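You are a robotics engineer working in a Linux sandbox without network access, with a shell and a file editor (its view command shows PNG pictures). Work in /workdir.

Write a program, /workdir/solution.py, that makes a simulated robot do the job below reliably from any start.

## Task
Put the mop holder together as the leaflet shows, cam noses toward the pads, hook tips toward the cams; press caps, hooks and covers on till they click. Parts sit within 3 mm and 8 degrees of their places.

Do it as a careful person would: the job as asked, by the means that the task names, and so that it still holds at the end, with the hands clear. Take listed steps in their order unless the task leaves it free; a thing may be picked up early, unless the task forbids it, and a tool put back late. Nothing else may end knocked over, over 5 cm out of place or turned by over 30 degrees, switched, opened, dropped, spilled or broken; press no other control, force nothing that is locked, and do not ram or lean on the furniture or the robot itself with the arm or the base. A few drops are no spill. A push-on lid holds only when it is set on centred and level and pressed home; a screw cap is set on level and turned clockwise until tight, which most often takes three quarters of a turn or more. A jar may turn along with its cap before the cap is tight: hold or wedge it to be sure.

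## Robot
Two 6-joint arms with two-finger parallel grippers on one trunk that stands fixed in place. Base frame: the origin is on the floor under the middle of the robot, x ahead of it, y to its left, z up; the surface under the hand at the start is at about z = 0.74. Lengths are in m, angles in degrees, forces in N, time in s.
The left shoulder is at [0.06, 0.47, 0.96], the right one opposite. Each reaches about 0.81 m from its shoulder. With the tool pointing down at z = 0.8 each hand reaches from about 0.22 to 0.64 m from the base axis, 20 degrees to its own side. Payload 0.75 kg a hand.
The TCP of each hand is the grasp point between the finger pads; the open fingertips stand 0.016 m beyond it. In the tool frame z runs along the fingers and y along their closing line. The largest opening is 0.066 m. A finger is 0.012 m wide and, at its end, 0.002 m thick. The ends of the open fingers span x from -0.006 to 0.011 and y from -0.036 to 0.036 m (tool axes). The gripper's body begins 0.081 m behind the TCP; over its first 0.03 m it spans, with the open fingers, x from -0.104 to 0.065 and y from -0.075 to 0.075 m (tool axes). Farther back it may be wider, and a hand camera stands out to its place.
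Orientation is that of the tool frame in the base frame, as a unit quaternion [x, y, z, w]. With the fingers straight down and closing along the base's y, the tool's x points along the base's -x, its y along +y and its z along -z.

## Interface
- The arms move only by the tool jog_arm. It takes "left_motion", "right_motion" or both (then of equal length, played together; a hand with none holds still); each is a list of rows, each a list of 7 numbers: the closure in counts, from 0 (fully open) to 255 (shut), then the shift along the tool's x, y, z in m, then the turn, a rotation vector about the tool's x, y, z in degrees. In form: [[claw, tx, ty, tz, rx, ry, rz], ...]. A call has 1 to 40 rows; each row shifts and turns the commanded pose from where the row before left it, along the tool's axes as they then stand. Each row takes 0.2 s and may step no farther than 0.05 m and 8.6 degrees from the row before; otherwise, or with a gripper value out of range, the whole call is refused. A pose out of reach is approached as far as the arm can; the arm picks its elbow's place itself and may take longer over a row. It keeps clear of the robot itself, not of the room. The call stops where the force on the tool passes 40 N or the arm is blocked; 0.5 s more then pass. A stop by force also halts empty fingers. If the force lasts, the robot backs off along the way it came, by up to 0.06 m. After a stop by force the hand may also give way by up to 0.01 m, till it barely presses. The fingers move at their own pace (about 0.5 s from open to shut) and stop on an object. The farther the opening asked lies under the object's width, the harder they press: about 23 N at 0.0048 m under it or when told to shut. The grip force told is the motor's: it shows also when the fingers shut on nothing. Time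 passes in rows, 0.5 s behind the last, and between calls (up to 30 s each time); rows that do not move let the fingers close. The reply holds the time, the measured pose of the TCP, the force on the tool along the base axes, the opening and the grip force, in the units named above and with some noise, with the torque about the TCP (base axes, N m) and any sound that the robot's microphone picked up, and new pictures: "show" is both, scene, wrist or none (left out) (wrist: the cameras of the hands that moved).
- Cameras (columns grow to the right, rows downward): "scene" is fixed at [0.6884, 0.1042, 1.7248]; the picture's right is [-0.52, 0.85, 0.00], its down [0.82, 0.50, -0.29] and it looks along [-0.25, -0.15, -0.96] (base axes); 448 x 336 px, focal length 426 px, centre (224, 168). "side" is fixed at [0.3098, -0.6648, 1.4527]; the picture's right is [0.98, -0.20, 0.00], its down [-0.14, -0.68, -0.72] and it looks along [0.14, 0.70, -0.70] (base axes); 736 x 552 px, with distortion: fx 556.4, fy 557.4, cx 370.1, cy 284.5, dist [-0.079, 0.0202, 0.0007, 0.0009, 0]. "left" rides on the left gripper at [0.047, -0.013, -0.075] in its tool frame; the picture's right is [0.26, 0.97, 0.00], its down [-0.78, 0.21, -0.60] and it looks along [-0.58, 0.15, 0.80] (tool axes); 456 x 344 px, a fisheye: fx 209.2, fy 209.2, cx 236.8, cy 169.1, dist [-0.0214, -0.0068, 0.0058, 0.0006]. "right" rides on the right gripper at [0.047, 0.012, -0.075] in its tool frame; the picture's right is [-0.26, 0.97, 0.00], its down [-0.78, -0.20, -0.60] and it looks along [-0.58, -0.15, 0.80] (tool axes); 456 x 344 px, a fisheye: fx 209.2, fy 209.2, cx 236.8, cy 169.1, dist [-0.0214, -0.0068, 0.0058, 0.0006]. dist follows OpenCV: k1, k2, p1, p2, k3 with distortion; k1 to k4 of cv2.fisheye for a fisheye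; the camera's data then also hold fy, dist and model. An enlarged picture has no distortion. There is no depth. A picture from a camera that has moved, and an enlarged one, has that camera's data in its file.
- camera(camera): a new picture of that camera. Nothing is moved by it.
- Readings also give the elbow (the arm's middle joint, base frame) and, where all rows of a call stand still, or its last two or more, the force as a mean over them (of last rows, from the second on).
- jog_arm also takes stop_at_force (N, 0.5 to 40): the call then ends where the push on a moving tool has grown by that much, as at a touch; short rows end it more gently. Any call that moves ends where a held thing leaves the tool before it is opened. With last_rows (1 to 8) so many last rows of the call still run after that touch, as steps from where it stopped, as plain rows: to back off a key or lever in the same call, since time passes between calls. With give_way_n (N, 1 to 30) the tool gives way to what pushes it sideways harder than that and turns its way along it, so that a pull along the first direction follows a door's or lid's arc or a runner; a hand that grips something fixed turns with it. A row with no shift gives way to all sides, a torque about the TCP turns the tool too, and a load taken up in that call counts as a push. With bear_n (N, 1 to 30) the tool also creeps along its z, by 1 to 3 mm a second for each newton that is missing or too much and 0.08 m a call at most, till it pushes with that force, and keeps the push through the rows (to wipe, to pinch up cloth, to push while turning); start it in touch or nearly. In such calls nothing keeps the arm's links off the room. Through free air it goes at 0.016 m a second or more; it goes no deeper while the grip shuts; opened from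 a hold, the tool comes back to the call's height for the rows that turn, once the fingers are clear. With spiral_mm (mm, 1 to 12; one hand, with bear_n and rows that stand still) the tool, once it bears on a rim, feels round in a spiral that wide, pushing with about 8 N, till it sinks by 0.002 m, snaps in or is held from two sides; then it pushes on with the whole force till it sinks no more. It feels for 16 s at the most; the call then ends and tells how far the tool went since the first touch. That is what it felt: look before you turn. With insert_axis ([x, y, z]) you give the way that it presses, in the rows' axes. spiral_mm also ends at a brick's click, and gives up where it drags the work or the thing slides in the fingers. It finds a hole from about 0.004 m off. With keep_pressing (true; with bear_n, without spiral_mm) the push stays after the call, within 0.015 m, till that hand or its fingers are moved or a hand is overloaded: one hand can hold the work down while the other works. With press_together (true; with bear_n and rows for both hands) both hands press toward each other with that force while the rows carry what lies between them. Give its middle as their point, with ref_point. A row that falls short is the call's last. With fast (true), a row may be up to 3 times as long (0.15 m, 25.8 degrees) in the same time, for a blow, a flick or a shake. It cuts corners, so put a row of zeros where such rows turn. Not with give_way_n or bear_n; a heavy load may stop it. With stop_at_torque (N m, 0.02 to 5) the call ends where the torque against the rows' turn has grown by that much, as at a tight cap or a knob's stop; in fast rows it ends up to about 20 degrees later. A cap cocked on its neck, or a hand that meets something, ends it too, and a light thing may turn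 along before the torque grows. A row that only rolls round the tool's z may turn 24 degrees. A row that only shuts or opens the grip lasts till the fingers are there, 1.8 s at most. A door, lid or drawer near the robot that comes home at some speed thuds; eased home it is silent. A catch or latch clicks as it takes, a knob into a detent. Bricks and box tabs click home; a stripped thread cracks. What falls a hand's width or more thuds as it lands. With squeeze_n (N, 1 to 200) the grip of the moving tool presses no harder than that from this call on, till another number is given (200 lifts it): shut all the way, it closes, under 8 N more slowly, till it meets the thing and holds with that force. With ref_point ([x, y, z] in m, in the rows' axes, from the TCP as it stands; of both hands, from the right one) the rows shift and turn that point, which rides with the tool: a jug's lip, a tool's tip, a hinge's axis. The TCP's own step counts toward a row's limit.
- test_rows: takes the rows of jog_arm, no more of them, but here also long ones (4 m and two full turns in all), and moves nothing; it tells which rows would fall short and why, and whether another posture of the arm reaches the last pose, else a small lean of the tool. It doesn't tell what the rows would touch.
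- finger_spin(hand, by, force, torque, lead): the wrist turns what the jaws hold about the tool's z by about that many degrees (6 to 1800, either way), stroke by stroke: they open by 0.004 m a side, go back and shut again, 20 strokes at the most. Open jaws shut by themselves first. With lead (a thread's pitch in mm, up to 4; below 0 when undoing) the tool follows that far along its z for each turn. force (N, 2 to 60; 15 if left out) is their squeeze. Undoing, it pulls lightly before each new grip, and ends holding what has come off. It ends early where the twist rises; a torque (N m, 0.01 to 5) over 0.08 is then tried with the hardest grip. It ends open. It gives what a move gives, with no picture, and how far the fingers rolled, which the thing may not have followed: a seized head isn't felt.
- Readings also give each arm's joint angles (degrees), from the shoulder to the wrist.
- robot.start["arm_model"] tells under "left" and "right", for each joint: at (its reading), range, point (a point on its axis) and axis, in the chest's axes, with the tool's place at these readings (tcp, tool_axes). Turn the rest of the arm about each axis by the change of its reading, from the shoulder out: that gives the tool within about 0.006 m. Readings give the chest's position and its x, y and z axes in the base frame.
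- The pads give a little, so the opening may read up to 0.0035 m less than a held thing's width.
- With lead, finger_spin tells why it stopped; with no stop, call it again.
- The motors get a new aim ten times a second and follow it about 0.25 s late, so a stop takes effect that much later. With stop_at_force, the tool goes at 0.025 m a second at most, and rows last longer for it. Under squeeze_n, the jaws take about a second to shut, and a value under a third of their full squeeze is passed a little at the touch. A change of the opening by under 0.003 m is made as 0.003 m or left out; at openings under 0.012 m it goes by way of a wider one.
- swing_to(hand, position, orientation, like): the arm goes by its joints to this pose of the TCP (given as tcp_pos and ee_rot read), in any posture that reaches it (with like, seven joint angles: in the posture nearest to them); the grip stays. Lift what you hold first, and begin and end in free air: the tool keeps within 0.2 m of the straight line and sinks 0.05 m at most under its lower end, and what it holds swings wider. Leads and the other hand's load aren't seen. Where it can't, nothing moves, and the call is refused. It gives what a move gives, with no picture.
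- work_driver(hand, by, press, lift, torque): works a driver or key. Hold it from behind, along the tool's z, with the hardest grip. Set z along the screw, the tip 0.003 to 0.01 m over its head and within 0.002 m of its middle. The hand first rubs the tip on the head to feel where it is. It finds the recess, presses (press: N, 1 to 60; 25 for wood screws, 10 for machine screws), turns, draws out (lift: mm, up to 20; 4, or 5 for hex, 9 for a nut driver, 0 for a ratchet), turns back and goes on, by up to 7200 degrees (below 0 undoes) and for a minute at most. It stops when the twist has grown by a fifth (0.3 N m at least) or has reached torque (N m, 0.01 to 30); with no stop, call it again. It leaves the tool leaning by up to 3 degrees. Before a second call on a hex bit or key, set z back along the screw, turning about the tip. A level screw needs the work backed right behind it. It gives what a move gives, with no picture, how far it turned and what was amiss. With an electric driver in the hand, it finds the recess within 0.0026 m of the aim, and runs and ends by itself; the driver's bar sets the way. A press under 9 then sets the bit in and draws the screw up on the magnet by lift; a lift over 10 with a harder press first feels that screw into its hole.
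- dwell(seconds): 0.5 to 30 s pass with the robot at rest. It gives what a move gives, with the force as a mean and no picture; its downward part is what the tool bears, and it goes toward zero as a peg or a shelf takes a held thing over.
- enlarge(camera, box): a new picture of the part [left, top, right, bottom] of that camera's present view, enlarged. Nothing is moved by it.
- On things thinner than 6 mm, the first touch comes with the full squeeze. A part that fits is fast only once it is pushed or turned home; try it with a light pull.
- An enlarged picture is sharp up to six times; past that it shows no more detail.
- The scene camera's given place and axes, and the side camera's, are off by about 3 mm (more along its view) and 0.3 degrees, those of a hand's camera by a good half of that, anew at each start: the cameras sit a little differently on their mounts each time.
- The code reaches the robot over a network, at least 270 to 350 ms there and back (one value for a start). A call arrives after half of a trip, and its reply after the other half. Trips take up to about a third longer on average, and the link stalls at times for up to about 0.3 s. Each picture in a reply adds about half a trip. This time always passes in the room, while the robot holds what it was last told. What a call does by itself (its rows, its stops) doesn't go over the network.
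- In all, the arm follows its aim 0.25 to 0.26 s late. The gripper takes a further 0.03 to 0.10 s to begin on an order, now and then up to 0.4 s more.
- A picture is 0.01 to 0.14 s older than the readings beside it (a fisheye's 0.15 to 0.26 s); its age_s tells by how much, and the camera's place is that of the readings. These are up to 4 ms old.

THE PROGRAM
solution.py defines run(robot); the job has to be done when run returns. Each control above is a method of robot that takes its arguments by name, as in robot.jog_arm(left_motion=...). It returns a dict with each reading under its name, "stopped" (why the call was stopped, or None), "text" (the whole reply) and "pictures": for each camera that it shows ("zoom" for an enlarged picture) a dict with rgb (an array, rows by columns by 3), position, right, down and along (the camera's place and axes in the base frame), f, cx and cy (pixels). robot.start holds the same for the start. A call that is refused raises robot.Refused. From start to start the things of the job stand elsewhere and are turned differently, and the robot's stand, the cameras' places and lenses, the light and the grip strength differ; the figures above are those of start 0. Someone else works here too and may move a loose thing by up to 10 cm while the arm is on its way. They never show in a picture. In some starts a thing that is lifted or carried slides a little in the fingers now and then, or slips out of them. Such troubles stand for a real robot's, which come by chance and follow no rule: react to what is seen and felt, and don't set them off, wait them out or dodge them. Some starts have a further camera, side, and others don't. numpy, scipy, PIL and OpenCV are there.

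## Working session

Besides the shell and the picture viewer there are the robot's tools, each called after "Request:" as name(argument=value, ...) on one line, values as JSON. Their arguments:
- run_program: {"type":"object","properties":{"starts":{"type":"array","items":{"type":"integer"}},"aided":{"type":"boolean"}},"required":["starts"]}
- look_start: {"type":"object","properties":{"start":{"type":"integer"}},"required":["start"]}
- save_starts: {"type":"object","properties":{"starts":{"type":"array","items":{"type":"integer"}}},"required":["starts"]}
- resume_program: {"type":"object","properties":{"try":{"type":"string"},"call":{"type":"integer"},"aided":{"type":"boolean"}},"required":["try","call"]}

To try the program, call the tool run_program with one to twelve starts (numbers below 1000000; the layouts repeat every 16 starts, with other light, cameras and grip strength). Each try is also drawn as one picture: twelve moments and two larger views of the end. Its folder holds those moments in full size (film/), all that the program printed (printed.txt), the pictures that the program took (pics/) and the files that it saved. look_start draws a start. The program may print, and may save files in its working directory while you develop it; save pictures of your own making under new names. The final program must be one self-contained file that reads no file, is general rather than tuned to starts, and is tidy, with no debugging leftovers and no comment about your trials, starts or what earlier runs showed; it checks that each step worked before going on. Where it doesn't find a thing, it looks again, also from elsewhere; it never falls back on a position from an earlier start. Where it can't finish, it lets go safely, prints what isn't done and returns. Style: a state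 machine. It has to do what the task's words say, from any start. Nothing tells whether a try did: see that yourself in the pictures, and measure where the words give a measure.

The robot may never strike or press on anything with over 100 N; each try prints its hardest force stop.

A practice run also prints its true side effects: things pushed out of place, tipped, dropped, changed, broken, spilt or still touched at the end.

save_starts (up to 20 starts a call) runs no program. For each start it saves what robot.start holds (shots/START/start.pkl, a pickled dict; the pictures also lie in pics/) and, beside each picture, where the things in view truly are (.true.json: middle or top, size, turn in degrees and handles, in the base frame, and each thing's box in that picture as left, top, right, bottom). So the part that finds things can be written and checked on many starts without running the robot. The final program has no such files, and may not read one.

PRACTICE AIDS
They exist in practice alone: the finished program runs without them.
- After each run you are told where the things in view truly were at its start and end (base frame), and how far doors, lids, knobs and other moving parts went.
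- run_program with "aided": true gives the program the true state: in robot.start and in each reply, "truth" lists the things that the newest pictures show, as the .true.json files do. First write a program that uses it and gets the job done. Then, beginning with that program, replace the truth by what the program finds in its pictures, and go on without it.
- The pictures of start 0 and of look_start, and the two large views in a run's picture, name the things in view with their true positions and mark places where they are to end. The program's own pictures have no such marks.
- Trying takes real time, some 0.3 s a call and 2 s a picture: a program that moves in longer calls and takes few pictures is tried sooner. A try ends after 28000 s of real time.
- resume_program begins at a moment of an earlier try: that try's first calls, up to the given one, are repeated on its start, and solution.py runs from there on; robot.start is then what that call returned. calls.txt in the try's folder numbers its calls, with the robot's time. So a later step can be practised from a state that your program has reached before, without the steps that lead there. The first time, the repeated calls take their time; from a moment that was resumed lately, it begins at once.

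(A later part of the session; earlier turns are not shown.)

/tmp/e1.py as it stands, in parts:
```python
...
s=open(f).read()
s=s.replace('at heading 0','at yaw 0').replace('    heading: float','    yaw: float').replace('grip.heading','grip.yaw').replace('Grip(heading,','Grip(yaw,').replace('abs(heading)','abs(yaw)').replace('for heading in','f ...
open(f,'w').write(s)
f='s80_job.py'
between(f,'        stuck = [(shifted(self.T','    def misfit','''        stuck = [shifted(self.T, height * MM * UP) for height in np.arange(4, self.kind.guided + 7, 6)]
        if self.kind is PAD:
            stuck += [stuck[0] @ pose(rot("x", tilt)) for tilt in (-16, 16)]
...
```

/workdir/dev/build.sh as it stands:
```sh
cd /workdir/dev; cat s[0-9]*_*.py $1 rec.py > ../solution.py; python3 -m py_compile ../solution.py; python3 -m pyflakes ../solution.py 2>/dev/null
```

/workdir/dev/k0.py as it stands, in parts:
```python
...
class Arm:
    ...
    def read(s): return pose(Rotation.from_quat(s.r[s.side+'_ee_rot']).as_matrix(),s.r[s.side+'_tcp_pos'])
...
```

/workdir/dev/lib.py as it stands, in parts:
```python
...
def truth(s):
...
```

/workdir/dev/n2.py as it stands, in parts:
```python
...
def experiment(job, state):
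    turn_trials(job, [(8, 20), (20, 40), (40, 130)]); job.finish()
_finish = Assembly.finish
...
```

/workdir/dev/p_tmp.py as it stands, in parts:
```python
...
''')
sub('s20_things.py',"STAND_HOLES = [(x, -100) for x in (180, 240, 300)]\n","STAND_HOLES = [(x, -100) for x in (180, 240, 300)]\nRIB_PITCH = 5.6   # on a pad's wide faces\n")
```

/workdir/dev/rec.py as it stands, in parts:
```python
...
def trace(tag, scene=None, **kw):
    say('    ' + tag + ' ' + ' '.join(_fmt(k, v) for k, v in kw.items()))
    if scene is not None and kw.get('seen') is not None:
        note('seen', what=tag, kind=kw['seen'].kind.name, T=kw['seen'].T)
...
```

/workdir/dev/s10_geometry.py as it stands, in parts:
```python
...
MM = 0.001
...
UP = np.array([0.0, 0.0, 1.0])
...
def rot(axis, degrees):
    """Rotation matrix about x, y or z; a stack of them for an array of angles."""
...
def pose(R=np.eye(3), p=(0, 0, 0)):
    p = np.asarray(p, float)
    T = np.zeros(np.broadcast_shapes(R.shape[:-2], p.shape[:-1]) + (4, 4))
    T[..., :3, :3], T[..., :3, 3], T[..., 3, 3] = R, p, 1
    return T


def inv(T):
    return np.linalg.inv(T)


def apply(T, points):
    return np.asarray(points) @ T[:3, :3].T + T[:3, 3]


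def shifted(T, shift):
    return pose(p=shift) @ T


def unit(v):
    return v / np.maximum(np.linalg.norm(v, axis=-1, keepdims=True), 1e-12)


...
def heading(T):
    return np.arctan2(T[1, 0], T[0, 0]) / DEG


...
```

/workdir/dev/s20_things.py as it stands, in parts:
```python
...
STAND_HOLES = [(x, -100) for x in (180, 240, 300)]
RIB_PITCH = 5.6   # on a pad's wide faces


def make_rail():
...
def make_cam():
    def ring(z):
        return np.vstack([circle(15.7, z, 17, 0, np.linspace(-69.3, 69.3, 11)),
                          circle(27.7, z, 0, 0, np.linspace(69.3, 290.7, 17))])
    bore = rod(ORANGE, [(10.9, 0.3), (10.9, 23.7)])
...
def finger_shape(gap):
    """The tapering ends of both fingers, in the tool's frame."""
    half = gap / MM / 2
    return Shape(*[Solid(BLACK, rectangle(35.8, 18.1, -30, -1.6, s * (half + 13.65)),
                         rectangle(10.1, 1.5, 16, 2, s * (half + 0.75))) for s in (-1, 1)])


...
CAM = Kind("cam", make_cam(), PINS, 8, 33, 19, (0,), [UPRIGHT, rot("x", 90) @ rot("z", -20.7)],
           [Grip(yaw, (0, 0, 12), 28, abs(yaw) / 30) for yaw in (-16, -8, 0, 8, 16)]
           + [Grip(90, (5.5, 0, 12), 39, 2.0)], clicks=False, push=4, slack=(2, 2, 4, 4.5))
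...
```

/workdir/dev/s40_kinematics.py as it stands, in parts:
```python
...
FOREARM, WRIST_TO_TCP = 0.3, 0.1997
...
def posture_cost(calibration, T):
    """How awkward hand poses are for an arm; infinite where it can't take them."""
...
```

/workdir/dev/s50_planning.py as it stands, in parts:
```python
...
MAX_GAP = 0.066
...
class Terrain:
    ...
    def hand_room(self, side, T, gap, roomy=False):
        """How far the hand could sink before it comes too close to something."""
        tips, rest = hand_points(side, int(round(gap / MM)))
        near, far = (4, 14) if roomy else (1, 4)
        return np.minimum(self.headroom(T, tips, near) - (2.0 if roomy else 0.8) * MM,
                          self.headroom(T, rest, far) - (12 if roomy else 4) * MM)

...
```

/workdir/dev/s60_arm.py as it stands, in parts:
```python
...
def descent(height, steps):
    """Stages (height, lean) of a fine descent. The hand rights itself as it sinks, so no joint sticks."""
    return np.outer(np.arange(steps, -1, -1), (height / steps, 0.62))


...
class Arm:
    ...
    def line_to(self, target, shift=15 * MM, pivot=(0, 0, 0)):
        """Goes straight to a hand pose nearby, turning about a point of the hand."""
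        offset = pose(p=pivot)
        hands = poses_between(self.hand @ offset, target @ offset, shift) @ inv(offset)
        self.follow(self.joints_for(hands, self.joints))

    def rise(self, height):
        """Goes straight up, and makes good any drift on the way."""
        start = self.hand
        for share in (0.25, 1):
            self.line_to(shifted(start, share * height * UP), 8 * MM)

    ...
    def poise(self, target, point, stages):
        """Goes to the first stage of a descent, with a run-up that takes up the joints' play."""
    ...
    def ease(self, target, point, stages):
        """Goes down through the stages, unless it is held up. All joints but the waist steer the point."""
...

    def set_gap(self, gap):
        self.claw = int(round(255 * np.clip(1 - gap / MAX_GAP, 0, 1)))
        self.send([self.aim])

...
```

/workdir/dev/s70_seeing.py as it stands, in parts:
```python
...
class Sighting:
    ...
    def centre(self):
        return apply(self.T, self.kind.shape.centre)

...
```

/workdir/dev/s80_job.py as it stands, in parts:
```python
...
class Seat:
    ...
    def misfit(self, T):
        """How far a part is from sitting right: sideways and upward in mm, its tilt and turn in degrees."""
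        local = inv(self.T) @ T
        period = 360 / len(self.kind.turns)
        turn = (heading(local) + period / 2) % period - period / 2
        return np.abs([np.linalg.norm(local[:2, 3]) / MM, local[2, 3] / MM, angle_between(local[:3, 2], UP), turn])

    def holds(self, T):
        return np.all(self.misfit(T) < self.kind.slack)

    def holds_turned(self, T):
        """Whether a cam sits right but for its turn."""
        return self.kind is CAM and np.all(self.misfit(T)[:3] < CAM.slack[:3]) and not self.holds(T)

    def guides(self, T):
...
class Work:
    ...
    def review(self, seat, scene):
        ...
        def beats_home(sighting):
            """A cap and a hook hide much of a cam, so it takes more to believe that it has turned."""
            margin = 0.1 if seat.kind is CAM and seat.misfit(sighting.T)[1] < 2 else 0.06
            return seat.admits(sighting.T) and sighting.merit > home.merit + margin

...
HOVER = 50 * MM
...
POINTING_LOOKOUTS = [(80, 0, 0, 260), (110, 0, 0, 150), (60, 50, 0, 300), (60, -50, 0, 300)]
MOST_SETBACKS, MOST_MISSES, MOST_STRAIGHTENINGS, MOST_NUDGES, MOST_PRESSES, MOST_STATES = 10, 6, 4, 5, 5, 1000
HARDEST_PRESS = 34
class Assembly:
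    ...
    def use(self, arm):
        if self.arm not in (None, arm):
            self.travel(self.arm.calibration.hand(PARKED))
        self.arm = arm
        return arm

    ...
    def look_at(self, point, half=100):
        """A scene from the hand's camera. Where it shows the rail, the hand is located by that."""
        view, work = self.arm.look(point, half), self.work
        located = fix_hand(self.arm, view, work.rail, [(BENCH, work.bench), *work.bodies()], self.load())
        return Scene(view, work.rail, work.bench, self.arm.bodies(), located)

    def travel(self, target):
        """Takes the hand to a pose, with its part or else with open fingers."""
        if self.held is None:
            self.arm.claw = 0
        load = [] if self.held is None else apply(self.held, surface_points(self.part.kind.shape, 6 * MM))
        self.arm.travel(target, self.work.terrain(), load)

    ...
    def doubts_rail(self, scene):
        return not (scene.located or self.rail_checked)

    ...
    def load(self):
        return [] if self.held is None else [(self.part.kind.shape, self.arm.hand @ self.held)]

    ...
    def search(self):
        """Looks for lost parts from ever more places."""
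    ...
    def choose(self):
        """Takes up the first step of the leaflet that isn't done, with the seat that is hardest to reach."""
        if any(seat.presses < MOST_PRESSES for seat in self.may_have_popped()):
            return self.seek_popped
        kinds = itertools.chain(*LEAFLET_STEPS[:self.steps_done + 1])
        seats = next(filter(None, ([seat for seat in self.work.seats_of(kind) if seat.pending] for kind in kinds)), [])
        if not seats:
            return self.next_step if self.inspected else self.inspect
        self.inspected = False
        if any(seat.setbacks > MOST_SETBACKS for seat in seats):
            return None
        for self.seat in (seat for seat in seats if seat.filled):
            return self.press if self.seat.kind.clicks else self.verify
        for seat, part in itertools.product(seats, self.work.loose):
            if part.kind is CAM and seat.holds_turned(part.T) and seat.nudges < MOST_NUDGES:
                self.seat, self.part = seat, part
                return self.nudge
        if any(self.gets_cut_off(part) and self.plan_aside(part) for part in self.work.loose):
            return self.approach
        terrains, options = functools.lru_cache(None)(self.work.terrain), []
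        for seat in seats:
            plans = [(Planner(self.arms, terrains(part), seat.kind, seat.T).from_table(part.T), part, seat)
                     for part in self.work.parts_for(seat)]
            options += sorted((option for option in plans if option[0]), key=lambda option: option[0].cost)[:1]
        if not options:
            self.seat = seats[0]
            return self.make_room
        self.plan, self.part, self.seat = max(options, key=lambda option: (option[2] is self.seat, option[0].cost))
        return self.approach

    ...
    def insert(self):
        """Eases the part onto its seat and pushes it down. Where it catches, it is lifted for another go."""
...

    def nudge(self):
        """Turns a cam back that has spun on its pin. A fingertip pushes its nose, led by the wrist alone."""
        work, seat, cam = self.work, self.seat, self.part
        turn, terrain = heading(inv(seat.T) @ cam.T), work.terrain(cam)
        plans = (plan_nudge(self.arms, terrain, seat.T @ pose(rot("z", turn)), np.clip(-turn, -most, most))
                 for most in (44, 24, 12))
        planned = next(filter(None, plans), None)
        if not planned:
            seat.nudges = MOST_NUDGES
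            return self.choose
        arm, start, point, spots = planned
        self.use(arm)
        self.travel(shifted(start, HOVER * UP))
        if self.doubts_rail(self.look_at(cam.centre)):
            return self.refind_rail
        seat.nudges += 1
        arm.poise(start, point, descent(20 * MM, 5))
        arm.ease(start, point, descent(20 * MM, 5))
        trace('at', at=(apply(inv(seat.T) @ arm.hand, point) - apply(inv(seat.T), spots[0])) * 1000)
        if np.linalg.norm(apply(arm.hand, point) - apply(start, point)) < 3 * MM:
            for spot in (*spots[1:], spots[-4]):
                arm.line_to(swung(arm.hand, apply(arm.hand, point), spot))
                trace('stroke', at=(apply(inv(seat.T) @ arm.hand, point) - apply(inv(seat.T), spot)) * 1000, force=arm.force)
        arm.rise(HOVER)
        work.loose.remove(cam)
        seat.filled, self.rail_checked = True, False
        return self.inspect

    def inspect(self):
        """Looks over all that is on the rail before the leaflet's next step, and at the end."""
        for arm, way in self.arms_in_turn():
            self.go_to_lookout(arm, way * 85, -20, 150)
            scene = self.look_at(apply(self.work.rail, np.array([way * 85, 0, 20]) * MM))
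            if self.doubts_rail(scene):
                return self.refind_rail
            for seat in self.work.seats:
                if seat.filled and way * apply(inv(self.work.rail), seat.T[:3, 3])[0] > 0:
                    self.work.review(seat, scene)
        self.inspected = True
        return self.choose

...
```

```bash
cd /workdir; cat > dev/n4.py <<'E'
import sys,re,glob,numpy as np
# condensed account of nudges and of the cams' reviews
errs=[];fin=[]
for d in sorted(glob.glob(f'/workdir/runs/{sys.argv[1]}*')):
    L=open(d+'/trace.txt').read().split('\n'); out=[]; cur=None; rv=None
    for l in L:
        if 'DROP' in l: out.append(' '.join(l.split()[3:]))
        if 'plan nudge' in l and 'cost=inf' not in l:
            m=re.search(r'turn=(\S+) cost=(\S+) arm=(.).*point=\[(.*?)\] push=\[(.*?)\]',l)
            out.append(f'  {l.split()[0]} {float(m[1]):.0f} c{float(m[2]):.0f} {m[3]} pt[{m[4]}] push[{m[5]}]'); st=[]
        if ' at at=' in l: out[-1]+=' '+l.split('at ')[1]
        if 'stroke' in l: st.append(re.search(r'at=(\[.*?\])',l)[1])
        if 'INSPECT' in l and out and 'st' in dir() and st: out[-1]+=' end'+st[-2]+' ->'; st=[]
        if 'review kind=cam' in l:
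            m=re.search(r'o(\S+) s(\S+) v(\S+) misfit=\[(.*?)\] rival=(\S+)',l); rv=[float(x) for x in (m[1],m[2],m[3],*m[4].split(),m[5])]
        if 'TRUE' in l:
            t=float(l.split()[-1]); errs.append(rv+[t])
            if out: out[-1]+=f' {t:.0f}'
        if any(w in l for w in('APPROACH cam','RECOVER','MAKE_ROOM','REFIND','STOPPED')) and out: out.append('  !'+l[:70])
    if len(sys.argv)>2: print(d); print('\n'.join(out))
E=np.array(errs); e=E[:,6]-np.abs(E[:,8])
print('reviews',len(E),'turn err rms %.1f max %.1f'%(e.std(),np.abs(e).max()),'min o,s,v',E[:,:3].min(0),'max misfit',E[:,3:6].max(0),'rival when straight',E[np.abs(E[:,8])<6,7].max())
np.set_printoptions(precision=2,suppress=True,linewidth=200)
print(E[(np.abs(e)>3)|(E[:,0]<0.68)|(E[:,1]<0.5)|(E[:,2]<0.37)])
E
python3 dev/n4.py 036 v
```

```text
/workdir/runs/036_start304
away angle=-10.56 x=-120.00
  735 -11 c1 l pt[9.0 -34.0 4.7] push[0.8 0.5 -0.3] at=[-1.0 -0.4 2.6] end[-0.4 -0.3 -2.8] -> -6 3 1
  764 5 c0 l pt[-4.1 -33.4 12.6] push[-1.0 0.2 0.2] at=[-0.7 0.1 -2.0] end[1.3 1.7 -1.1] -> 6 3 1
  796 -6 c1 l pt[8.0 33.6 9.9] push[0.5 -0.8 -0.2] at=[0.9 0.2 2.0] end[0.4 0.5 -1.0] -> -4 3 1
away angle=-10.47 x=-20.00
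  827 -10 c0 r pt[-6.1 -33.9 6.9] push[-0.7 0.7 -0.1] at=[-0.5 -0.8 3.2] end[-0.1 2.5 -0.2] -> 1 -4 6
  856 -6 c0 r pt[-6.1 -33.9 6.9] push[-0.7 0.7 -0.1] at=[-0.6 0.2 1.9] end[-0.0 1.2 -0.5] -> 1 -4 6
  887 -6 c0 r pt[-6.1 -33.9 6.9] push[-0.7 0.7 -0.1] at=[0.7 -0.3 2.5] end[0.7 1.3 0.1] -> 1 -4 5
  918 -6 c0 r pt[-6.2 -34.0 6.5] push[-0.7 0.7 -0.1] at=[-0.0 -0.2 1.5] end[0.1 1.2 -0.1] -> 1 -4 5
  949 -5 c0 r pt[-6.2 -34.0 6.5] push[-0.7 0.7 -0.1] at=[-0.4 1.5 2.4] end[-0.0 0.3 -2.9] -> 1 -4 -3
away angle=-18.61 x=80.00
  980 -19 c0 r pt[7.4 -33.3 10.0] push[0.1 1.0 -0.1] at=[-0.3 0.2 0.3] end[1.2 -0.7 0.5] -> 1 -4 -3
revealed -14 -13 -18
  1023 13 c0 l pt[-4.1 -33.1 12.6] push[-0.9 0.3 0.2] at=[-0.5 1.1 -3.1] end[-1.1 -1.5 -1.9] -> -2
  1057 12 c0 r pt[-4.0 -33.7 13.2] push[-1.0 0.1 0.3] at=[-0.4 0.1 -2.0] end[-0.1 1.4 -0.3] -> -2 8
  1087 -8 c0 r pt[-6.1 -33.9 6.9] push[-0.6 0.8 -0.1] at=[0.1 0.2 2.5] end[-0.5 1.9 -0.7] -> -2 5
  1120 -6 c0 r pt[-4.7 -33.5 10.8] push[-0.6 0.8 -0.1] at=[-0.6 0.1 1.3] end[0.3 0.4 -1.4] -> -2 2
  1151 17 c0 r pt[-4.4 -33.8 11.4] push[-1.0 0.1 0.1] at=[0.4 0.8 -1.2] end[0.7 -0.3 0.5] -> -2 -2 2
away angle=-25.78 x=-120.00
  1185 -26 c0 l pt[8.9 34.0 5.8] push[0.7 -0.7 -0.2] at=[0.2 -0.6 4.4] end[0.2 0.9 -1.2] -> 9 2 -2
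  1219 -8 c0 l pt[8.1 33.6 9.9] push[0.7 -0.7 -0.2] at=[-0.9 0.3 2.3] end[-0.4 -0.2 0.0] -> 2 2 -2
away angle=-21.67 x=-20.00
  1251 -22 c0 r pt[-5.8 -33.9 7.3] push[-0.7 0.7 -0.0] at=[-0.6 -0.6 4.5] end[0.5 1.2 -0.9] -> -2 2 -9
  1283 8 c4 r pt[9.2 -33.6 10.7] push[0.5 0.9 0.1] at=[-1.1 1.2 5.8] end[0.9 -1.2 -3.0] -> -2 2 -4
away angle=27.52 x=80.00
  1316 28 c0 r pt[-4.8 -33.5 10.4] push[-0.9 0.3 -0.0] at=[0.3 -0.4 -1.9] end[1.0 0.4 -1.0] -> -3 2 -4
revealed -24 -26 25
  1361 22 c0 l pt[-4.1 -33.7 12.6] push[-1.0 0.1 0.2] at=[0.2 -0.3 -2.2] end[-0.6 -1.5 -2.2] -> -1
  1396 23 c0 r pt[-4.0 -33.7 13.2] push[-1.0 0.1 0.3] at=[-0.5 -0.9 -1.7] end[-0.5 -0.1 0.1] -> -1 7
  1428 -7 c0 r pt[-6.1 -33.9 6.9] push[-0.6 0.8 -0.1] at=[-1.0 0.3 1.8] end[0.0 0.7 -1.0] -> -1 -1
  1459 -23 c0 r pt[7.8 33.1 11.5] push[0.9 -0.4 0.1] at=[0.5 0.2 0.5] end[-0.3 0.5 -1.0] -> -6 -1 -1
  1494 5 c0 r pt[-6.3 -35.4 6.1] push[-1.0 0.1 -0.0] at=[-0.9 0.6 -0.6] end[0.3 -0.1 -0.4] -> 3 -1 -1
away angle=-98.03 x=-120.00
  1526 -44 c3 l pt[8.9 34.0 5.8] push[0.9 -0.4 -0.2] at=[0.4 0.4 4.6] end[1.2 1.1 0.5] -> 57 -1 3
  1563 -44 c0 l pt[9.7 34.3 1.4] push[1.0 -0.3 -0.0] at=[-0.2 0.6 5.1] end[2.4 -1.2 -4.1] -> 11 -1 3
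  1604 -8 c1 l pt[7.8 33.2 11.4] push[1.0 -0.3 0.1] at=[-0.8 -0.4 0.7] end[-1.9 0.5 -2.6] -> -1 -1 3
away angle=96.65 x=-20.00
  1637 44 c0 r pt[-3.9 -33.3 13.5] push[-0.9 0.3 0.2] at=[1.0 0.2 -4.7] end[1.2 -0.0 -0.6] -> 3 -1 -47
  1675 44 c1 r pt[-3.9 -33.2 13.5] push[-0.3 1.0 -0.0] at=[-0.5 -0.3 -4.9] end[-0.4 -0.1 -0.9] -> 3 5 1
  1715 -5 c1 l pt[7.8 33.2 11.4] push[1.0 -0.3 0.1] at=[0.0 -1.1 -0.1] end[0.9 -0.0 -1.9] -> 1 1 3
away angle=127.24 x=80.00
  1744 44 c0 r pt[-4.7 -33.4 10.4] push[-0.8 0.6 0.0] at=[-0.2 0.3 -1.2] end[-0.1 -0.5 0.4] -> -84 1 1
  1780 44 c0 r pt[-6.0 -33.9 6.9] push[-0.4 0.9 -0.1] at=[0.7 0.8 -2.4] end[-1.1 -2.2 -1.7] -> -42 1 1
  1820 42 c0 r pt[7.8 33.3 11.4] push[0.9 -0.5 0.1] at=[-0.4 -0.6 -3.7] end[-2.0 0.8 -0.7] -> 9 1 1
revealed -97 98 136
  1869 44 c7 l pt[-3.9 35.2 13.7] push[-0.9 0.4 0.3] at=[-0.9 0.4 -1.2] end[0.2 0.1 -2.2] -> -53
  1910 44 c7 l pt[7.8 35.7 12.5] push[0.8 0.5 0.2] at=[-0.2 0.0 -3.8] end[1.8 0.9 -1.3] -> -4
  1950 -44 c4 r pt[8.0 -33.7 9.4] push[0.8 0.4 -0.4] at=[-2.4 2.0 28.2] -4 98
  1970 -44 c4 r pt[8.0 -33.7 9.4] push[0.8 0.4 -0.4] at=[0.3 -0.8 1.0] end[-0.2 -0.1 0.6] -> -4 55
  2011 -44 c4 r pt[10.1 -34.7 -0.9] push[0.3 0.9 -0.2] at=[-1.6 -0.2 6.0] end[0.6 1.6 -1.9] -> -4 19
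  2052 -17 c0 r pt[-6.1 -33.9 6.9] push[-0.6 0.8 -0.1] at=[-0.8 -0.7 4.4] end[0.6 1.3 0.1] -> -4 7
  2086 -7 c0 r pt[-4.7 -33.5 10.8] push[-0.6 0.8 -0.1] at=[-0.0 -0.0 2.2] end[0.6 1.3 -1.8] -> -4 6
  2117 -44 c0 r pt[-4.6 33.5 9.9] push[-0.4 -0.9 -0.1] at=[0.3 -0.7 0.8] end[-0.8 -0.1 -1.3] -> 93 -4
  2157 -44 c3 r pt[9.2 -39.3 4.4] push[1.0 -0.2 -0.1] at=[-0.5 -0.1 2.2] end[-0.2 -1.4 0.1] -> 45 -4
  2197 -44 c0 r pt[8.4 33.1 7.5] push[0.7 -0.7 0.1] at=[0.9 1.1 4.3] end[-0.2 0.4 -0.5] -> 2 -4
  !2237 3728s APPROACH cam at [-15.  16.  20.] -> -20 right c12.9 w39 til -1 2 -4 -1
reviews 121 turn err rms 0.8 max 2.6 min o,s,v [0.67 0.86 0.38] max misfit [0.7 0.8 1. ] rival when straight 0.03
[[ 0.67  0.97  0.53  0.3   0.2   0.5  93.6   0.5  93.  ]]
```

```bash
cd /workdir; awk '($1>=856 && $1<=880)||($1>=887 && $1<=910)||($1>=1185 && $1<=1212)||($1>=1950 && $1<=1962)' runs/036_start304/trace.txt | grep "stroke\| at \|ease\|fix" | cut -c1-110; grep -A1 " at at=" runs/036_start304/trace.txt | head -0; python3 - <<'E'
import re,numpy as np
L=open('/workdir/runs/036_start304/trace.txt').read().split('\n')
rows=[]
for i,l in enumerate(L):
    if 'plan nudge' in l and 'inf' not in l:
        turn=float(re.search(r'turn=(\S+)',l)[1]); st=[]; push=re.search(r'push=\[(.*?)\]',l)[1]
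    if 'stroke' in l: st.append(list(map(float,re.search(r'at=\[(.*?)\]',l)[1].split())))
    if 'INSPECT' in l and 'st' in dir() and st:
        if abs(turn)<43.9:
            n=np.array([np.cos(np.radians(69.3)),-np.sign(turn)*np.sin(np.radians(69.3)),0])
            print(l.split()[0],round(turn),push,(-np.array(st[:-1])@n).round(1))
        st=[]
E
```

```text
 856 1330s       fix cha=[0.1 -0.3 0.3 -0.0 0.1 -0.0]
 862 1348s       fix cha=[-0.3 -0.3 -0.4 0.1 -0.1 0.0]
 865 1352s     ease err=[0.3 -0.6 -0.7 0.0 0.0 0.0]
 866 1353s     ease err=[-0.0 -0.0 0.5 0.0 0.0 0.0]
 867 1354s     ease err=[0.2 -0.3 0.1 0.0 0.0 0.0]
 868 1355s     ease err=[0.1 0.2 -1.2 0.0 0.0 0.0]
 869 1356s     ease err=[-0.1 -0.6 0.6 0.0 0.0 0.0]
 870 1357s     at at=[-0.6 0.2 1.9]
 871 1358s     stroke at=[0.3 0.0 1.4] force=[-11.9 -10.2 2.6]
 872 1359s     stroke at=[-0.6 1.1 1.4] force=[-3.9 -4.2 1.8]
 873 1360s     stroke at=[0.1 -0.7 0.4] force=[-7.5 -6.4 0.8]
 874 1361s     stroke at=[-0.6 0.6 0.4] force=[-3.6 -3.9 2.0]
 875 1362s     stroke at=[-0.0 1.2 -0.5] force=[7.1 5.5 1.3]
 876 1364s     stroke at=[1.4 -2.3 -0.0] force=[-11.4 -8.9 1.8]
 887 1390s       fix cha=[-0.3 -0.2 -0.1 -0.0 0.0 -0.0]
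 893 1407s       fix cha=[0.4 -0.9 0.2 0.2 0.2 0.1]
 896 1411s     ease err=[0.3 -0.4 0.8 0.0 0.0 0.0]
 897 1412s     ease err=[0.2 -0.4 -0.3 0.0 0.0 0.0]
 898 1414s     ease err=[-0.1 0.2 0.7 0.0 0.0 0.0]
 899 1415s     ease err=[-0.1 0.3 0.3 0.0 0.0 0.0]
 900 1416s     ease err=[0.3 0.1 -0.9 0.0 0.0 0.0]
 901 1417s     at at=[0.7 -0.3 2.5]
 902 1418s     stroke at=[-0.3 0.8 2.6] force=[-11.6 -9.9 1.7]
 903 1419s     stroke at=[-1.1 0.4 2.0] force=[-7.4 -6.3 0.5]
 904 1420s     stroke at=[-0.8 1.0 1.3] force=[-1.4 -1.3 1.8]
 905 1421s     stroke at=[1.0 0.2 0.4] force=[-9.9 -8.8 2.1]
 906 1422s     stroke at=[0.7 1.3 0.1] force=[-10.9 -8.8 2.6]
 907 1423s     stroke at=[0.1 -0.3 -0.1] force=[-11.2 -8.8 2.5]
1185 1931s       fix cha=[0.0 -0.3 0.1 0.1 0.0 0.0]
1188 1938s       fix cha=[1.2 -0.9 1.5 -0.1 -0.1 0.2]
1192 1944s     ease err=[2.6 -2.3 5.0 0.0 0.0 0.0]
1193 1945s     ease err=[3.1 -3.1 4.3 0.0 0.0 0.0]
1194 1946s     ease err=[1.2 -0.1 2.3 0.0 0.0 0.0]
1195 1947s     ease err=[0.6 0.1 0.4 0.0 0.0 0.0]
1196 1948s     ease err=[0.6 0.1 0.6 0.0 0.0 0.0]
1197 1949s     at at=[0.2 -0.6 4.4]
1198 1950s     stroke at=[1.1 0.0 2.1] force=[5.0 -6.2 0.3]
1199 1951s     stroke at=[-0.7 -0.9 -1.1] force=[6.1 -6.6 -0.7]
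1200 1952s     stroke at=[-0.9 -1.4 -2.6] force=[4.0 -4.2 -0.4]
1201 1953s     stroke at=[-1.3 -0.0 -2.2] force=[-8.3 9.0 -0.1]
1202 1954s     stroke at=[1.6 -0.4 -3.1] force=[6.3 -6.8 -0.3]
1203 1956s     stroke at=[-0.7 0.9 -2.8] force=[7.6 -7.4 -0.1]
1204 1957s     stroke at=[-0.1 1.2 0.0] force=[-7.0 7.0 1.4]
1205 1958s     stroke at=[0.7 -0.4 -0.9] force=[-11.4 10.6 0.5]
1206 1959s     stroke at=[0.0 0.8 -1.4] force=[6.6 -6.0 2.7]
1207 1960s     stroke at=[0.2 0.9 -1.2] force=[-3.6 3.4 1.7]
1208 1961s     stroke at=[0.9 -2.6 -0.9] force=[-9.4 8.4 2.1]
1950 3238s       fix cha=[-0.3 -0.3 0.5 0.1 0.1 0.0]
1953 3244s       fix cha=[0.6 0.8 -0.4 0.0 -0.0 -0.1]
1957 3250s     ease err=[1.0 -0.4 -0.5 0.0 0.0 0.0]
1958 3251s     ease err=[0.8 0.3 -3.9 0.0 0.0 0.0]
1959 3252s     at at=[-2.4 2.0 28.2]
755 -11 0.8 0.5 -0.3 [-1.4 -0.3 -0.2  0.7 -0.7  0.4]
786 5 -1.0 0.2 0.2 [ 0.2  0.5  0.1 -1.2  1.1]
818 -6 0.5 -0.8 -0.2 [-1.3  0.4 -0.1 -1.  -0.6]
847 -10 -0.7 0.7 -0.1 [-1.6 -0.  -0.2 -0.9 -1.6 -2.3]
878 -6 -0.7 0.7 -0.1 [-0.1 -0.8  0.6 -0.3 -1.1]
909 -6 -0.7 0.7 -0.1 [-0.6  0.  -0.7 -0.5 -1.5]
940 -6 -0.7 0.7 -0.1 [-0.1 -0.1  0.3 -0.2 -1.2]
971 -5 -0.7 0.7 -0.1 [-1.8  0.2 -0.  -0.5 -0.3]
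1005 -19 0.1 1.0 -0.1 [-0.4 -0.5  0.6 -0.1 -0.4  0.2 -0.7  0.2]
1047 13 -0.9 0.3 0.2 [ 0.1 -0.1  0.3  0.6 -0.1 -0.  -1. ]
1078 12 -1.0 0.1 0.3 [ 0.7  0.3  0.7 -0.2  0.3  0.5  1.3]
1110 -8 -0.6 0.8 -0.1 [-0.3  0.  -0.7  0.1 -0.7 -1.6]
1142 -6 -0.6 0.8 -0.1 [-0.4 -0.2 -0.5 -0.2 -0.5]
1176 17 -1.0 0.1 0.1 [ 0.4 -0.7 -0.9  0.5  1.4 -0.5 -0.4 -0.5]
1210 -26 0.7 -0.7 -0.2 [-0.4  1.1  1.6  0.5 -0.2 -0.6 -1.1  0.1 -0.7 -0.9]
1242 -8 0.7 -0.7 -0.2 [-1.7 -0.5  0.3  0.2  1.2  0.3]
1274 -22 -0.7 0.7 -0.0 [-1.3  0.6  0.2 -0.1 -0.6 -1.1 -2.2 -0.4 -1.3]
1306 8 0.5 0.9 0.1 [-0.3  0.  -0.2  0.3 -1.5 -1.4]
1343 28 -0.9 0.3 -0.0 [ 0.9  0.4  0.5  0.2  0.5  0.  -0.3 -0.1  1.1  0. ]
1387 22 -1.0 0.1 0.2 [-0.1 -0.6 -0.4  0.  -0.1  1.   0.8 -0.4 -1.2]
1419 23 -1.0 0.1 0.3 [ 0.4  0.1  0.9  1.3 -0.9 -1.6  0.   1.9  0.1]
1450 -7 -0.6 0.8 -0.1 [ 0.  -0.  -0.9 -1.1 -0.7]
1485 -23 0.9 -0.4 0.1 [ 0.3 -0.8 -1.3 -0.9 -0.1 -0.8  0.6  0.7 -0.4]
1516 5 -1.0 0.1 -0.0 [-0.4  0.7 -0.5 -0.4 -0.2]
1627 -8 1.0 -0.3 0.1 [ 0.8 -1.2  0.6  1.   0.1  0.2]
1734 -5 1.0 -0.3 0.1 [ 0.3 -0.1 -0.  -0.8 -0.3]
1851 42 0.9 -0.5 0.1 [-0.2 -0.1 -0.1 -1.1 -0.9 -0.1 -0.6 -0.3  0.5 -0.   0.6 -0.9 -0.3  1.5]
2077 -17 -0.6 0.8 -0.1 [-0.6 -0.4 -0.9  0.3 -0.2 -0.9 -0.5 -1.4]
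2108 -7 -0.6 0.8 -0.1 [-0.3 -0.2  0.4 -0.2 -1.4]
```

```bash
cd /workdir/dev; cp bak34/s50_planning.py s50_planning.py; cat >> s50_planning.py <<'E'


def touching(finger, R, edge, depth):
    """Hand poses, turned by R, at which a finger reaches down beside a top edge. The edge's x points outward."""
    ends = np.linspace(*finger.rings, 47)[20:].reshape(-1, 3) @ R.transpose(0, 2, 1)
    level = ends[..., 2].min(1, keepdims=True) + depth
    gaps = np.where(ends[..., 2] < level, ends @ edge[:3, 0], np.inf)
    weights = np.exp((gaps.min(1, keepdims=True) - gaps) / (0.2 * MM))[..., None]
    ends[..., 2] = level
    return pose(R, edge[:3, 3] - (weights * ends).sum(1) / weights.sum(1))


def swung(hands, point, spot):
    """Hand poses, turned about the wrist so that a point that rides with them comes over a spot."""
    wrists = hands[..., :3, 3] - WRIST_TO_TCP * hands[..., :3, 2]
    before, after = point - wrists, spot - wrists
    after[..., 2] = -np.sqrt(np.sum(before ** 2, -1) - np.sum(after[..., :2] ** 2, -1))
    turns = Rotation.from_rotvec(np.cross(unit(before), unit(after))).as_matrix()
    return pose(turns, wrists) @ shifted(hands, -wrists)


def plan_nudge(arms, terrain, cam, turn):
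    """How one of the open fingers can push a cam's nose round by a turn, or None.

    Returns the arm, its first hand pose, the finger's leading point and the spots which that passes.
    """
    side = -np.sign(turn)
    cams = cam @ pose(rot("z", turn + side * np.arange(0, abs(turn) + 16, 4)[::-1]))
    flanks = cams @ pose(rot("z", side * CAM_FLANK), np.array([19.3, side * 7.5, 23.7]) * MM)
    spots, outward, options = flanks[:, :3, 3], flanks[:, :3, 0], []
    bearing, lean, spin = np.mgrid[0:360:15, 2:50:6, 0:360:15].reshape(3, -1)
    R = rot("z", bearing) @ rot("y", 180 - lean) @ rot("z", spin)
    for arm, finger, depth in itertools.product(arms, finger_shape(MAX_GAP).solids, np.array([6, 10, 15]) * MM):
        first, last = (touching(finger, R, flank, depth) for flank in flanks[[0, -1]])
        starts_clear = ((first - last)[:, :3, 3] - (spots[0] - spots[-1])) @ outward[0] < 1.5 * MM
        strokes = np.stack([swung(last[starts_clear], spots[-1], spot) for spot in spots], 1)
        backhanded = np.sign(finger.centre[1]) * strokes[:, -1, :3, 1] @ -outward[-1]
        cost = posture_cost(arm.calibration, strokes).max(1) + 8 * np.maximum(backhanded, 0)
        tips = strokes @ np.r_[finger.rings[-1].mean(0), 1]
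        cost[tips[..., 2].max(1) > spots[0, 2] - 3 * MM] = np.inf
        for roomy, more in ((False, np.inf), (True, 3)):
            fit = np.isfinite(cost)
            room = terrain.hand_room(arm.side, strokes[fit], MAX_GAP, roomy).min(1)
            cost[fit] += np.where(room < 2 * MM, more, 0)
        stroke = strokes[cost.argmin()]
        options.append((cost.min(), arm, stroke[0], apply(inv(stroke[-1]), spots[-1]), spots))
    cost, *nudge = min(options, key=lambda option: option[0])
    trace('plan nudge', turn=float(turn), cost=float(cost), arm=nudge[0].side, point=nudge[2] * 1000, push=-flanks[-1][:3, 0] @ nudge[1][:3, :3], up=nudge[1][2, :3])
    return nudge if np.isfinite(cost) else None
E
python3 - <<'E'
p='s20_things.py'; s=open('bak34/'+p).read()
s=s.replace("RIB_PITCH = 5.6   # on a pad's wide faces\n","RIB_PITCH = 5.6    # on a pad's wide faces\nCAM_FLANK = 69.3   # degrees between a cam's nose and the way that its flat flanks face\n")
s=s.replace("np.linspace(-69.3, 69.3, 11)","np.linspace(-CAM_FLANK, CAM_FLANK, 11)").replace("np.linspace(69.3, 290.7, 17)","np.linspace(CAM_FLANK, 360 - CAM_FLANK, 17)")
open(p,'w').write(s)
p='s80_job.py'; s=open(p).read()
a=s.index("    def nudge(self):"); b=s.index("    def inspect(self):")
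s=s[:a]+'''    def nudge(self):
        """Turns a cam back that has spun on its pin. A fingertip pushes its nose, led by the wrist alone."""
        work, seat, cam = self.work, self.seat, self.part
        turn, terrain = heading(inv(seat.T) @ cam.T), work.terrain(cam)
        plans = (plan_nudge(self.arms, terrain, seat.T @ pose(rot("z", turn)), np.clip(-turn, -most, most))
                 for most in (44, 24, 12))
        planned = next(filter(None, plans), None)
        seat.nudges += 1
        if not planned:
            seat.nudges = MOST_NUDGES
            return self.choose
        arm, start, point, spots = planned
        self.use(arm)
        self.travel(shifted(start, HOVER * UP))
        if self.doubts_rail(self.look_at(cam.centre)):
            return self.refind_rail
        arm.poise(start, point, descent(18 * MM, 6))
        arm.ease(start, point, descent(18 * MM, 6))
        trace('at', at=(apply(inv(seat.T) @ arm.hand, point) - apply(inv(seat.T), spots[0])) * 1000)
        if np.linalg.norm(apply(arm.hand, point) - apply(start, point)) < 3 * MM:
            arm.stroke(point, spots)
        arm.rise(HOVER)
        work.loose.remove(cam)
        seat.filled, self.rail_checked = True, False
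        return self.inspect

'''+s[b:]
s=s.replace("if part.kind is CAM and seat.holds_turned(part.T) and seat.nudges < MOST_NUDGES:","if seat.holds_turned(part) and seat.nudges < MOST_NUDGES:")
s=s.replace('''    def holds_turned(self, T):
        """Whether a cam sits right but for its turn."""
        return self.kind is CAM and np.all(self.misfit(T)[:3] < CAM.slack[:3]) and not self.holds(T)
''','''    def holds_turned(self, part):
        """Whether a part is a cam that was seen to sit right on this seat but for its turn."""
        *rest, straight = self.misfit(part.T) < self.kind.slack
        return self.kind is part.kind is CAM and part.support > 0.6 and all(rest) and not straight
''')
s=s.replace("MOST_PRESSES, MOST_STATES = 10, 6, 4, 5, 5, 1000","MOST_PRESSES, MOST_STATES = 10, 6, 4, 7, 5, 1000")
s=s.replace('"""A cap and a hook hide much of a cam, so it takes more to believe that it has turned."""','"""A cap hides much of a cam, so it takes more to believe that it has turned."""')
s=s.replace('"""Looks over all that is on the rail before the leaflet\'s next step, and at the end."""','"""Looks down on all that is on the rail, as before the leaflet\'s next step and at the end."""')
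open(p,'w').write(s)
p='s60_arm.py'; s=open('bak34/'+p).read()
s=s.replace('''    def set_gap(self, gap):''','''    def stroke(self, point, spots):
        """Swings a point of the hand over these spots with the wrist, till it has reached the last; then backs off."""
        ahead = unit(spots[-1] - spots[-2])
        for spot in [*spots[1:], *[spots[-1]] * 4]:
            if (spots[-1] - apply(self.hand, point)) @ ahead > 0.4 * MM:
                self.line_to(swung(self.hand, apply(self.hand, point), spot))
                trace('stroke', at=np.array([(apply(self.hand, point) - spot) @ d for d in (ahead, np.cross(UP, ahead), UP)]) * 1000, force=self.force)
        self.line_to(swung(self.hand, apply(self.hand, point), spots[-4]))
        trace('stroke', at=(apply(self.hand, point) - spots[-4]) * 1000)

    def set_gap(self, gap):''')
open(p,'w').write(s)
E
diff bak34/s80_job.py s80_job.py | head -60; sed -i 's/\[(8, 20), (20, 40), (40, 130)\]/[(8, 30), (25, 100)]/g' n2.py; sh build.sh n2.py; python3 - <<'E'
import sys,resource,time
sys.path.insert(0,'/workdir/dev')
from lib import *
class Rb: pass
rb=Rb(); rb.start=pickle.load(open('/workdir/shots/9/start.pkl','rb'))
arms=[Arm(rb,'left'),Arm(rb,'right')]; w=Work(truth(9)[0]); ter=w.terrain(); t=time.time()
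print(resource.getrusage(0).ru_maxrss/1e3)
plan_nudge(arms,ter,w.seats[0].T,44); print(time.time()-t,resource.getrusage(0).ru_maxrss/1e3)
E
```

```text
14a15
>     nudges: int = 0
51a53,57
>     def holds_turned(self, part):
>         """Whether a part is a cam that was seen to sit right on this seat but for its turn."""
>         *rest, straight = self.misfit(part.T) < self.kind.slack
>         return self.kind is part.kind is CAM and part.support > 0.6 and all(rest) and not straight
> 
148,149c154,155
<             """A cap and a hook hide much of a cam, so it takes more to believe that it has turned."""
<             margin = 0.2 if seat.kind is CAM and seat.misfit(sighting.T)[1] < 2 else 0.06
---
>             """A cap hides much of a cam, so it takes more to believe that it has turned."""
>             margin = 0.1 if seat.kind is CAM and seat.misfit(sighting.T)[1] < 2 else 0.06
175c181
< MOST_SETBACKS, MOST_MISSES, MOST_STRAIGHTENINGS, MOST_PRESSES, MOST_STATES = 10, 6, 4, 5, 1000
---
> MOST_SETBACKS, MOST_MISSES, MOST_STRAIGHTENINGS, MOST_NUDGES, MOST_PRESSES, MOST_STATES = 10, 6, 4, 7, 5, 1000
434a441,444
>         for seat, part in itertools.product(seats, self.work.loose):
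>             if seat.holds_turned(part) and seat.nudges < MOST_NUDGES:
>                 self.seat, self.part = seat, part
>                 return self.nudge
646a657,682
>     def nudge(self):
>         """Turns a cam back that has spun on its pin. A fingertip pushes its nose, led by the wrist alone."""
>         work, seat, cam = self.work, self.seat, self.part
>         turn, terrain = heading(inv(seat.T) @ cam.T), work.terrain(cam)
>         plans = (plan_nudge(self.arms, terrain, seat.T @ pose(rot("z", turn)), np.clip(-turn, -most, most))
>                  for most in (44, 24, 12))
>         planned = next(filter(None, plans), None)
>         seat.nudges += 1
>         if not planned:
>             seat.nudges = MOST_NUDGES
>             return self.choose
>         arm, start, point, spots = planned
>         self.use(arm)
>         self.travel(shifted(start, HOVER * UP))
>         if self.doubts_rail(self.look_at(cam.centre)):
>             return self.refind_rail
>         arm.poise(start, point, descent(18 * MM, 6))
>         arm.ease(start, point, descent(18 * MM, 6))
>         trace('at', at=(apply(inv(seat.T) @ arm.hand, point) - apply(inv(seat.T), spots[0])) * 1000)
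>         if np.linalg.norm(apply(arm.hand, point) - apply(start, point)) < 3 * MM:
>             arm.stroke(point, spots)
>         arm.rise(HOVER)
>         work.loose.remove(cam)
>         seat.filled, self.rail_checked = True, False
>         return self.inspect
> 
648c684
<         """Looks over all that is on the rail before the leaflet's next step, and at the end."""
---
>         """Looks down on all that is on the rail, as before the leaflet's next step and at the end."""
650c686
<             self.go_to_lookout(arm, way * 85, -135, 170)
---
>             self.go_to_lookout(arm, way * 85, -20, 150)
119.816
4.536526918411255 802.908
```

```bash
cd /workdir/dev; python3 - <<'E'
p='s50_planning.py'; s=open(p).read()
a=s.index("        strokes = np.stack("); b=s.index("        options.append((cost.min(), arm, stroke[0]")
s=s[:a]+'''        strokes = np.array([swung(last[starts_clear], spots[-1], spot) for spot in spots])
        backhanded = np.sign(finger.centre[1]) * strokes[-1, :, :3, 1] @ -outward[-1]
        cost = posture_cost(arm.calibration, strokes).max(0) + 8 * np.maximum(backhanded, 0)
        tips = strokes @ np.r_[finger.rings[-1].mean(0), 1]
        cost[tips[..., 2].max(0) > spots[0, 2] - 3 * MM] = np.inf
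        for (roomy, more), hands in itertools.product(((False, np.inf), (True, 8 / len(spots))), strokes):
            fit = np.isfinite(cost)
            cost[fit] += np.where(terrain.hand_room(arm.side, hands[fit], MAX_GAP, roomy) < 2 * MM, more, 0)
        stroke = strokes[:, cost.argmin()]
'''+s[b:]
open(p,'w').write(s)
p='s60_arm.py'; s=open(p).read()
a=s.index("    def stroke("); b=s.index("    def set_gap(")
s=s[:a]+'''    def stroke(self, point, spots):
        """Swings a point of the hand over these spots till it is at the last or is held up; then backs off."""
        ahead = unit(spots[-1] - spots[-2])
        for spot in [*spots[1:], *[spots[-1]] * 4]:
            at = apply(self.hand, point)
            if (spots[-1] - at) @ ahead < 0.4 * MM or np.linalg.norm((spot - at)[:2]) > 5 * MM:
                break
            self.line_to(swung(self.hand, at, spot))
            trace('stroke', at=np.array([(apply(self.hand, point) - spot) @ d for d in (ahead, np.cross(UP, ahead), UP)]) * 1000, force=self.force)
        self.line_to(swung(self.hand, apply(self.hand, point), at - 5 * MM * ahead))
        trace('stroke', at=(apply(self.hand, point) - at) * 1000)

'''+s[b:]
open(p,'w').write(s)
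E
sh build.sh n2.py; python3 - <<'E'
import sys,resource,time
sys.path.insert(0,'/workdir/dev')
from lib import *
class Rb: pass
rb=Rb(); rb.start=pickle.load(open('/workdir/shots/9/start.pkl','rb'))
arms=[Arm(rb,'left'),Arm(rb,'right')]; w=Work(truth(9)[0]); ter=w.terrain(); t=time.time()
plan_nudge(arms,ter,w.seats[0].T,44); print(time.time()-t,resource.getrusage(0).ru_maxrss/1e3)
print(plan_nudge(arms,ter,shifted(w.seats[0].T,(0.5,0,0)),44))
E
```

```text
2.337184190750122 197.968
None
```

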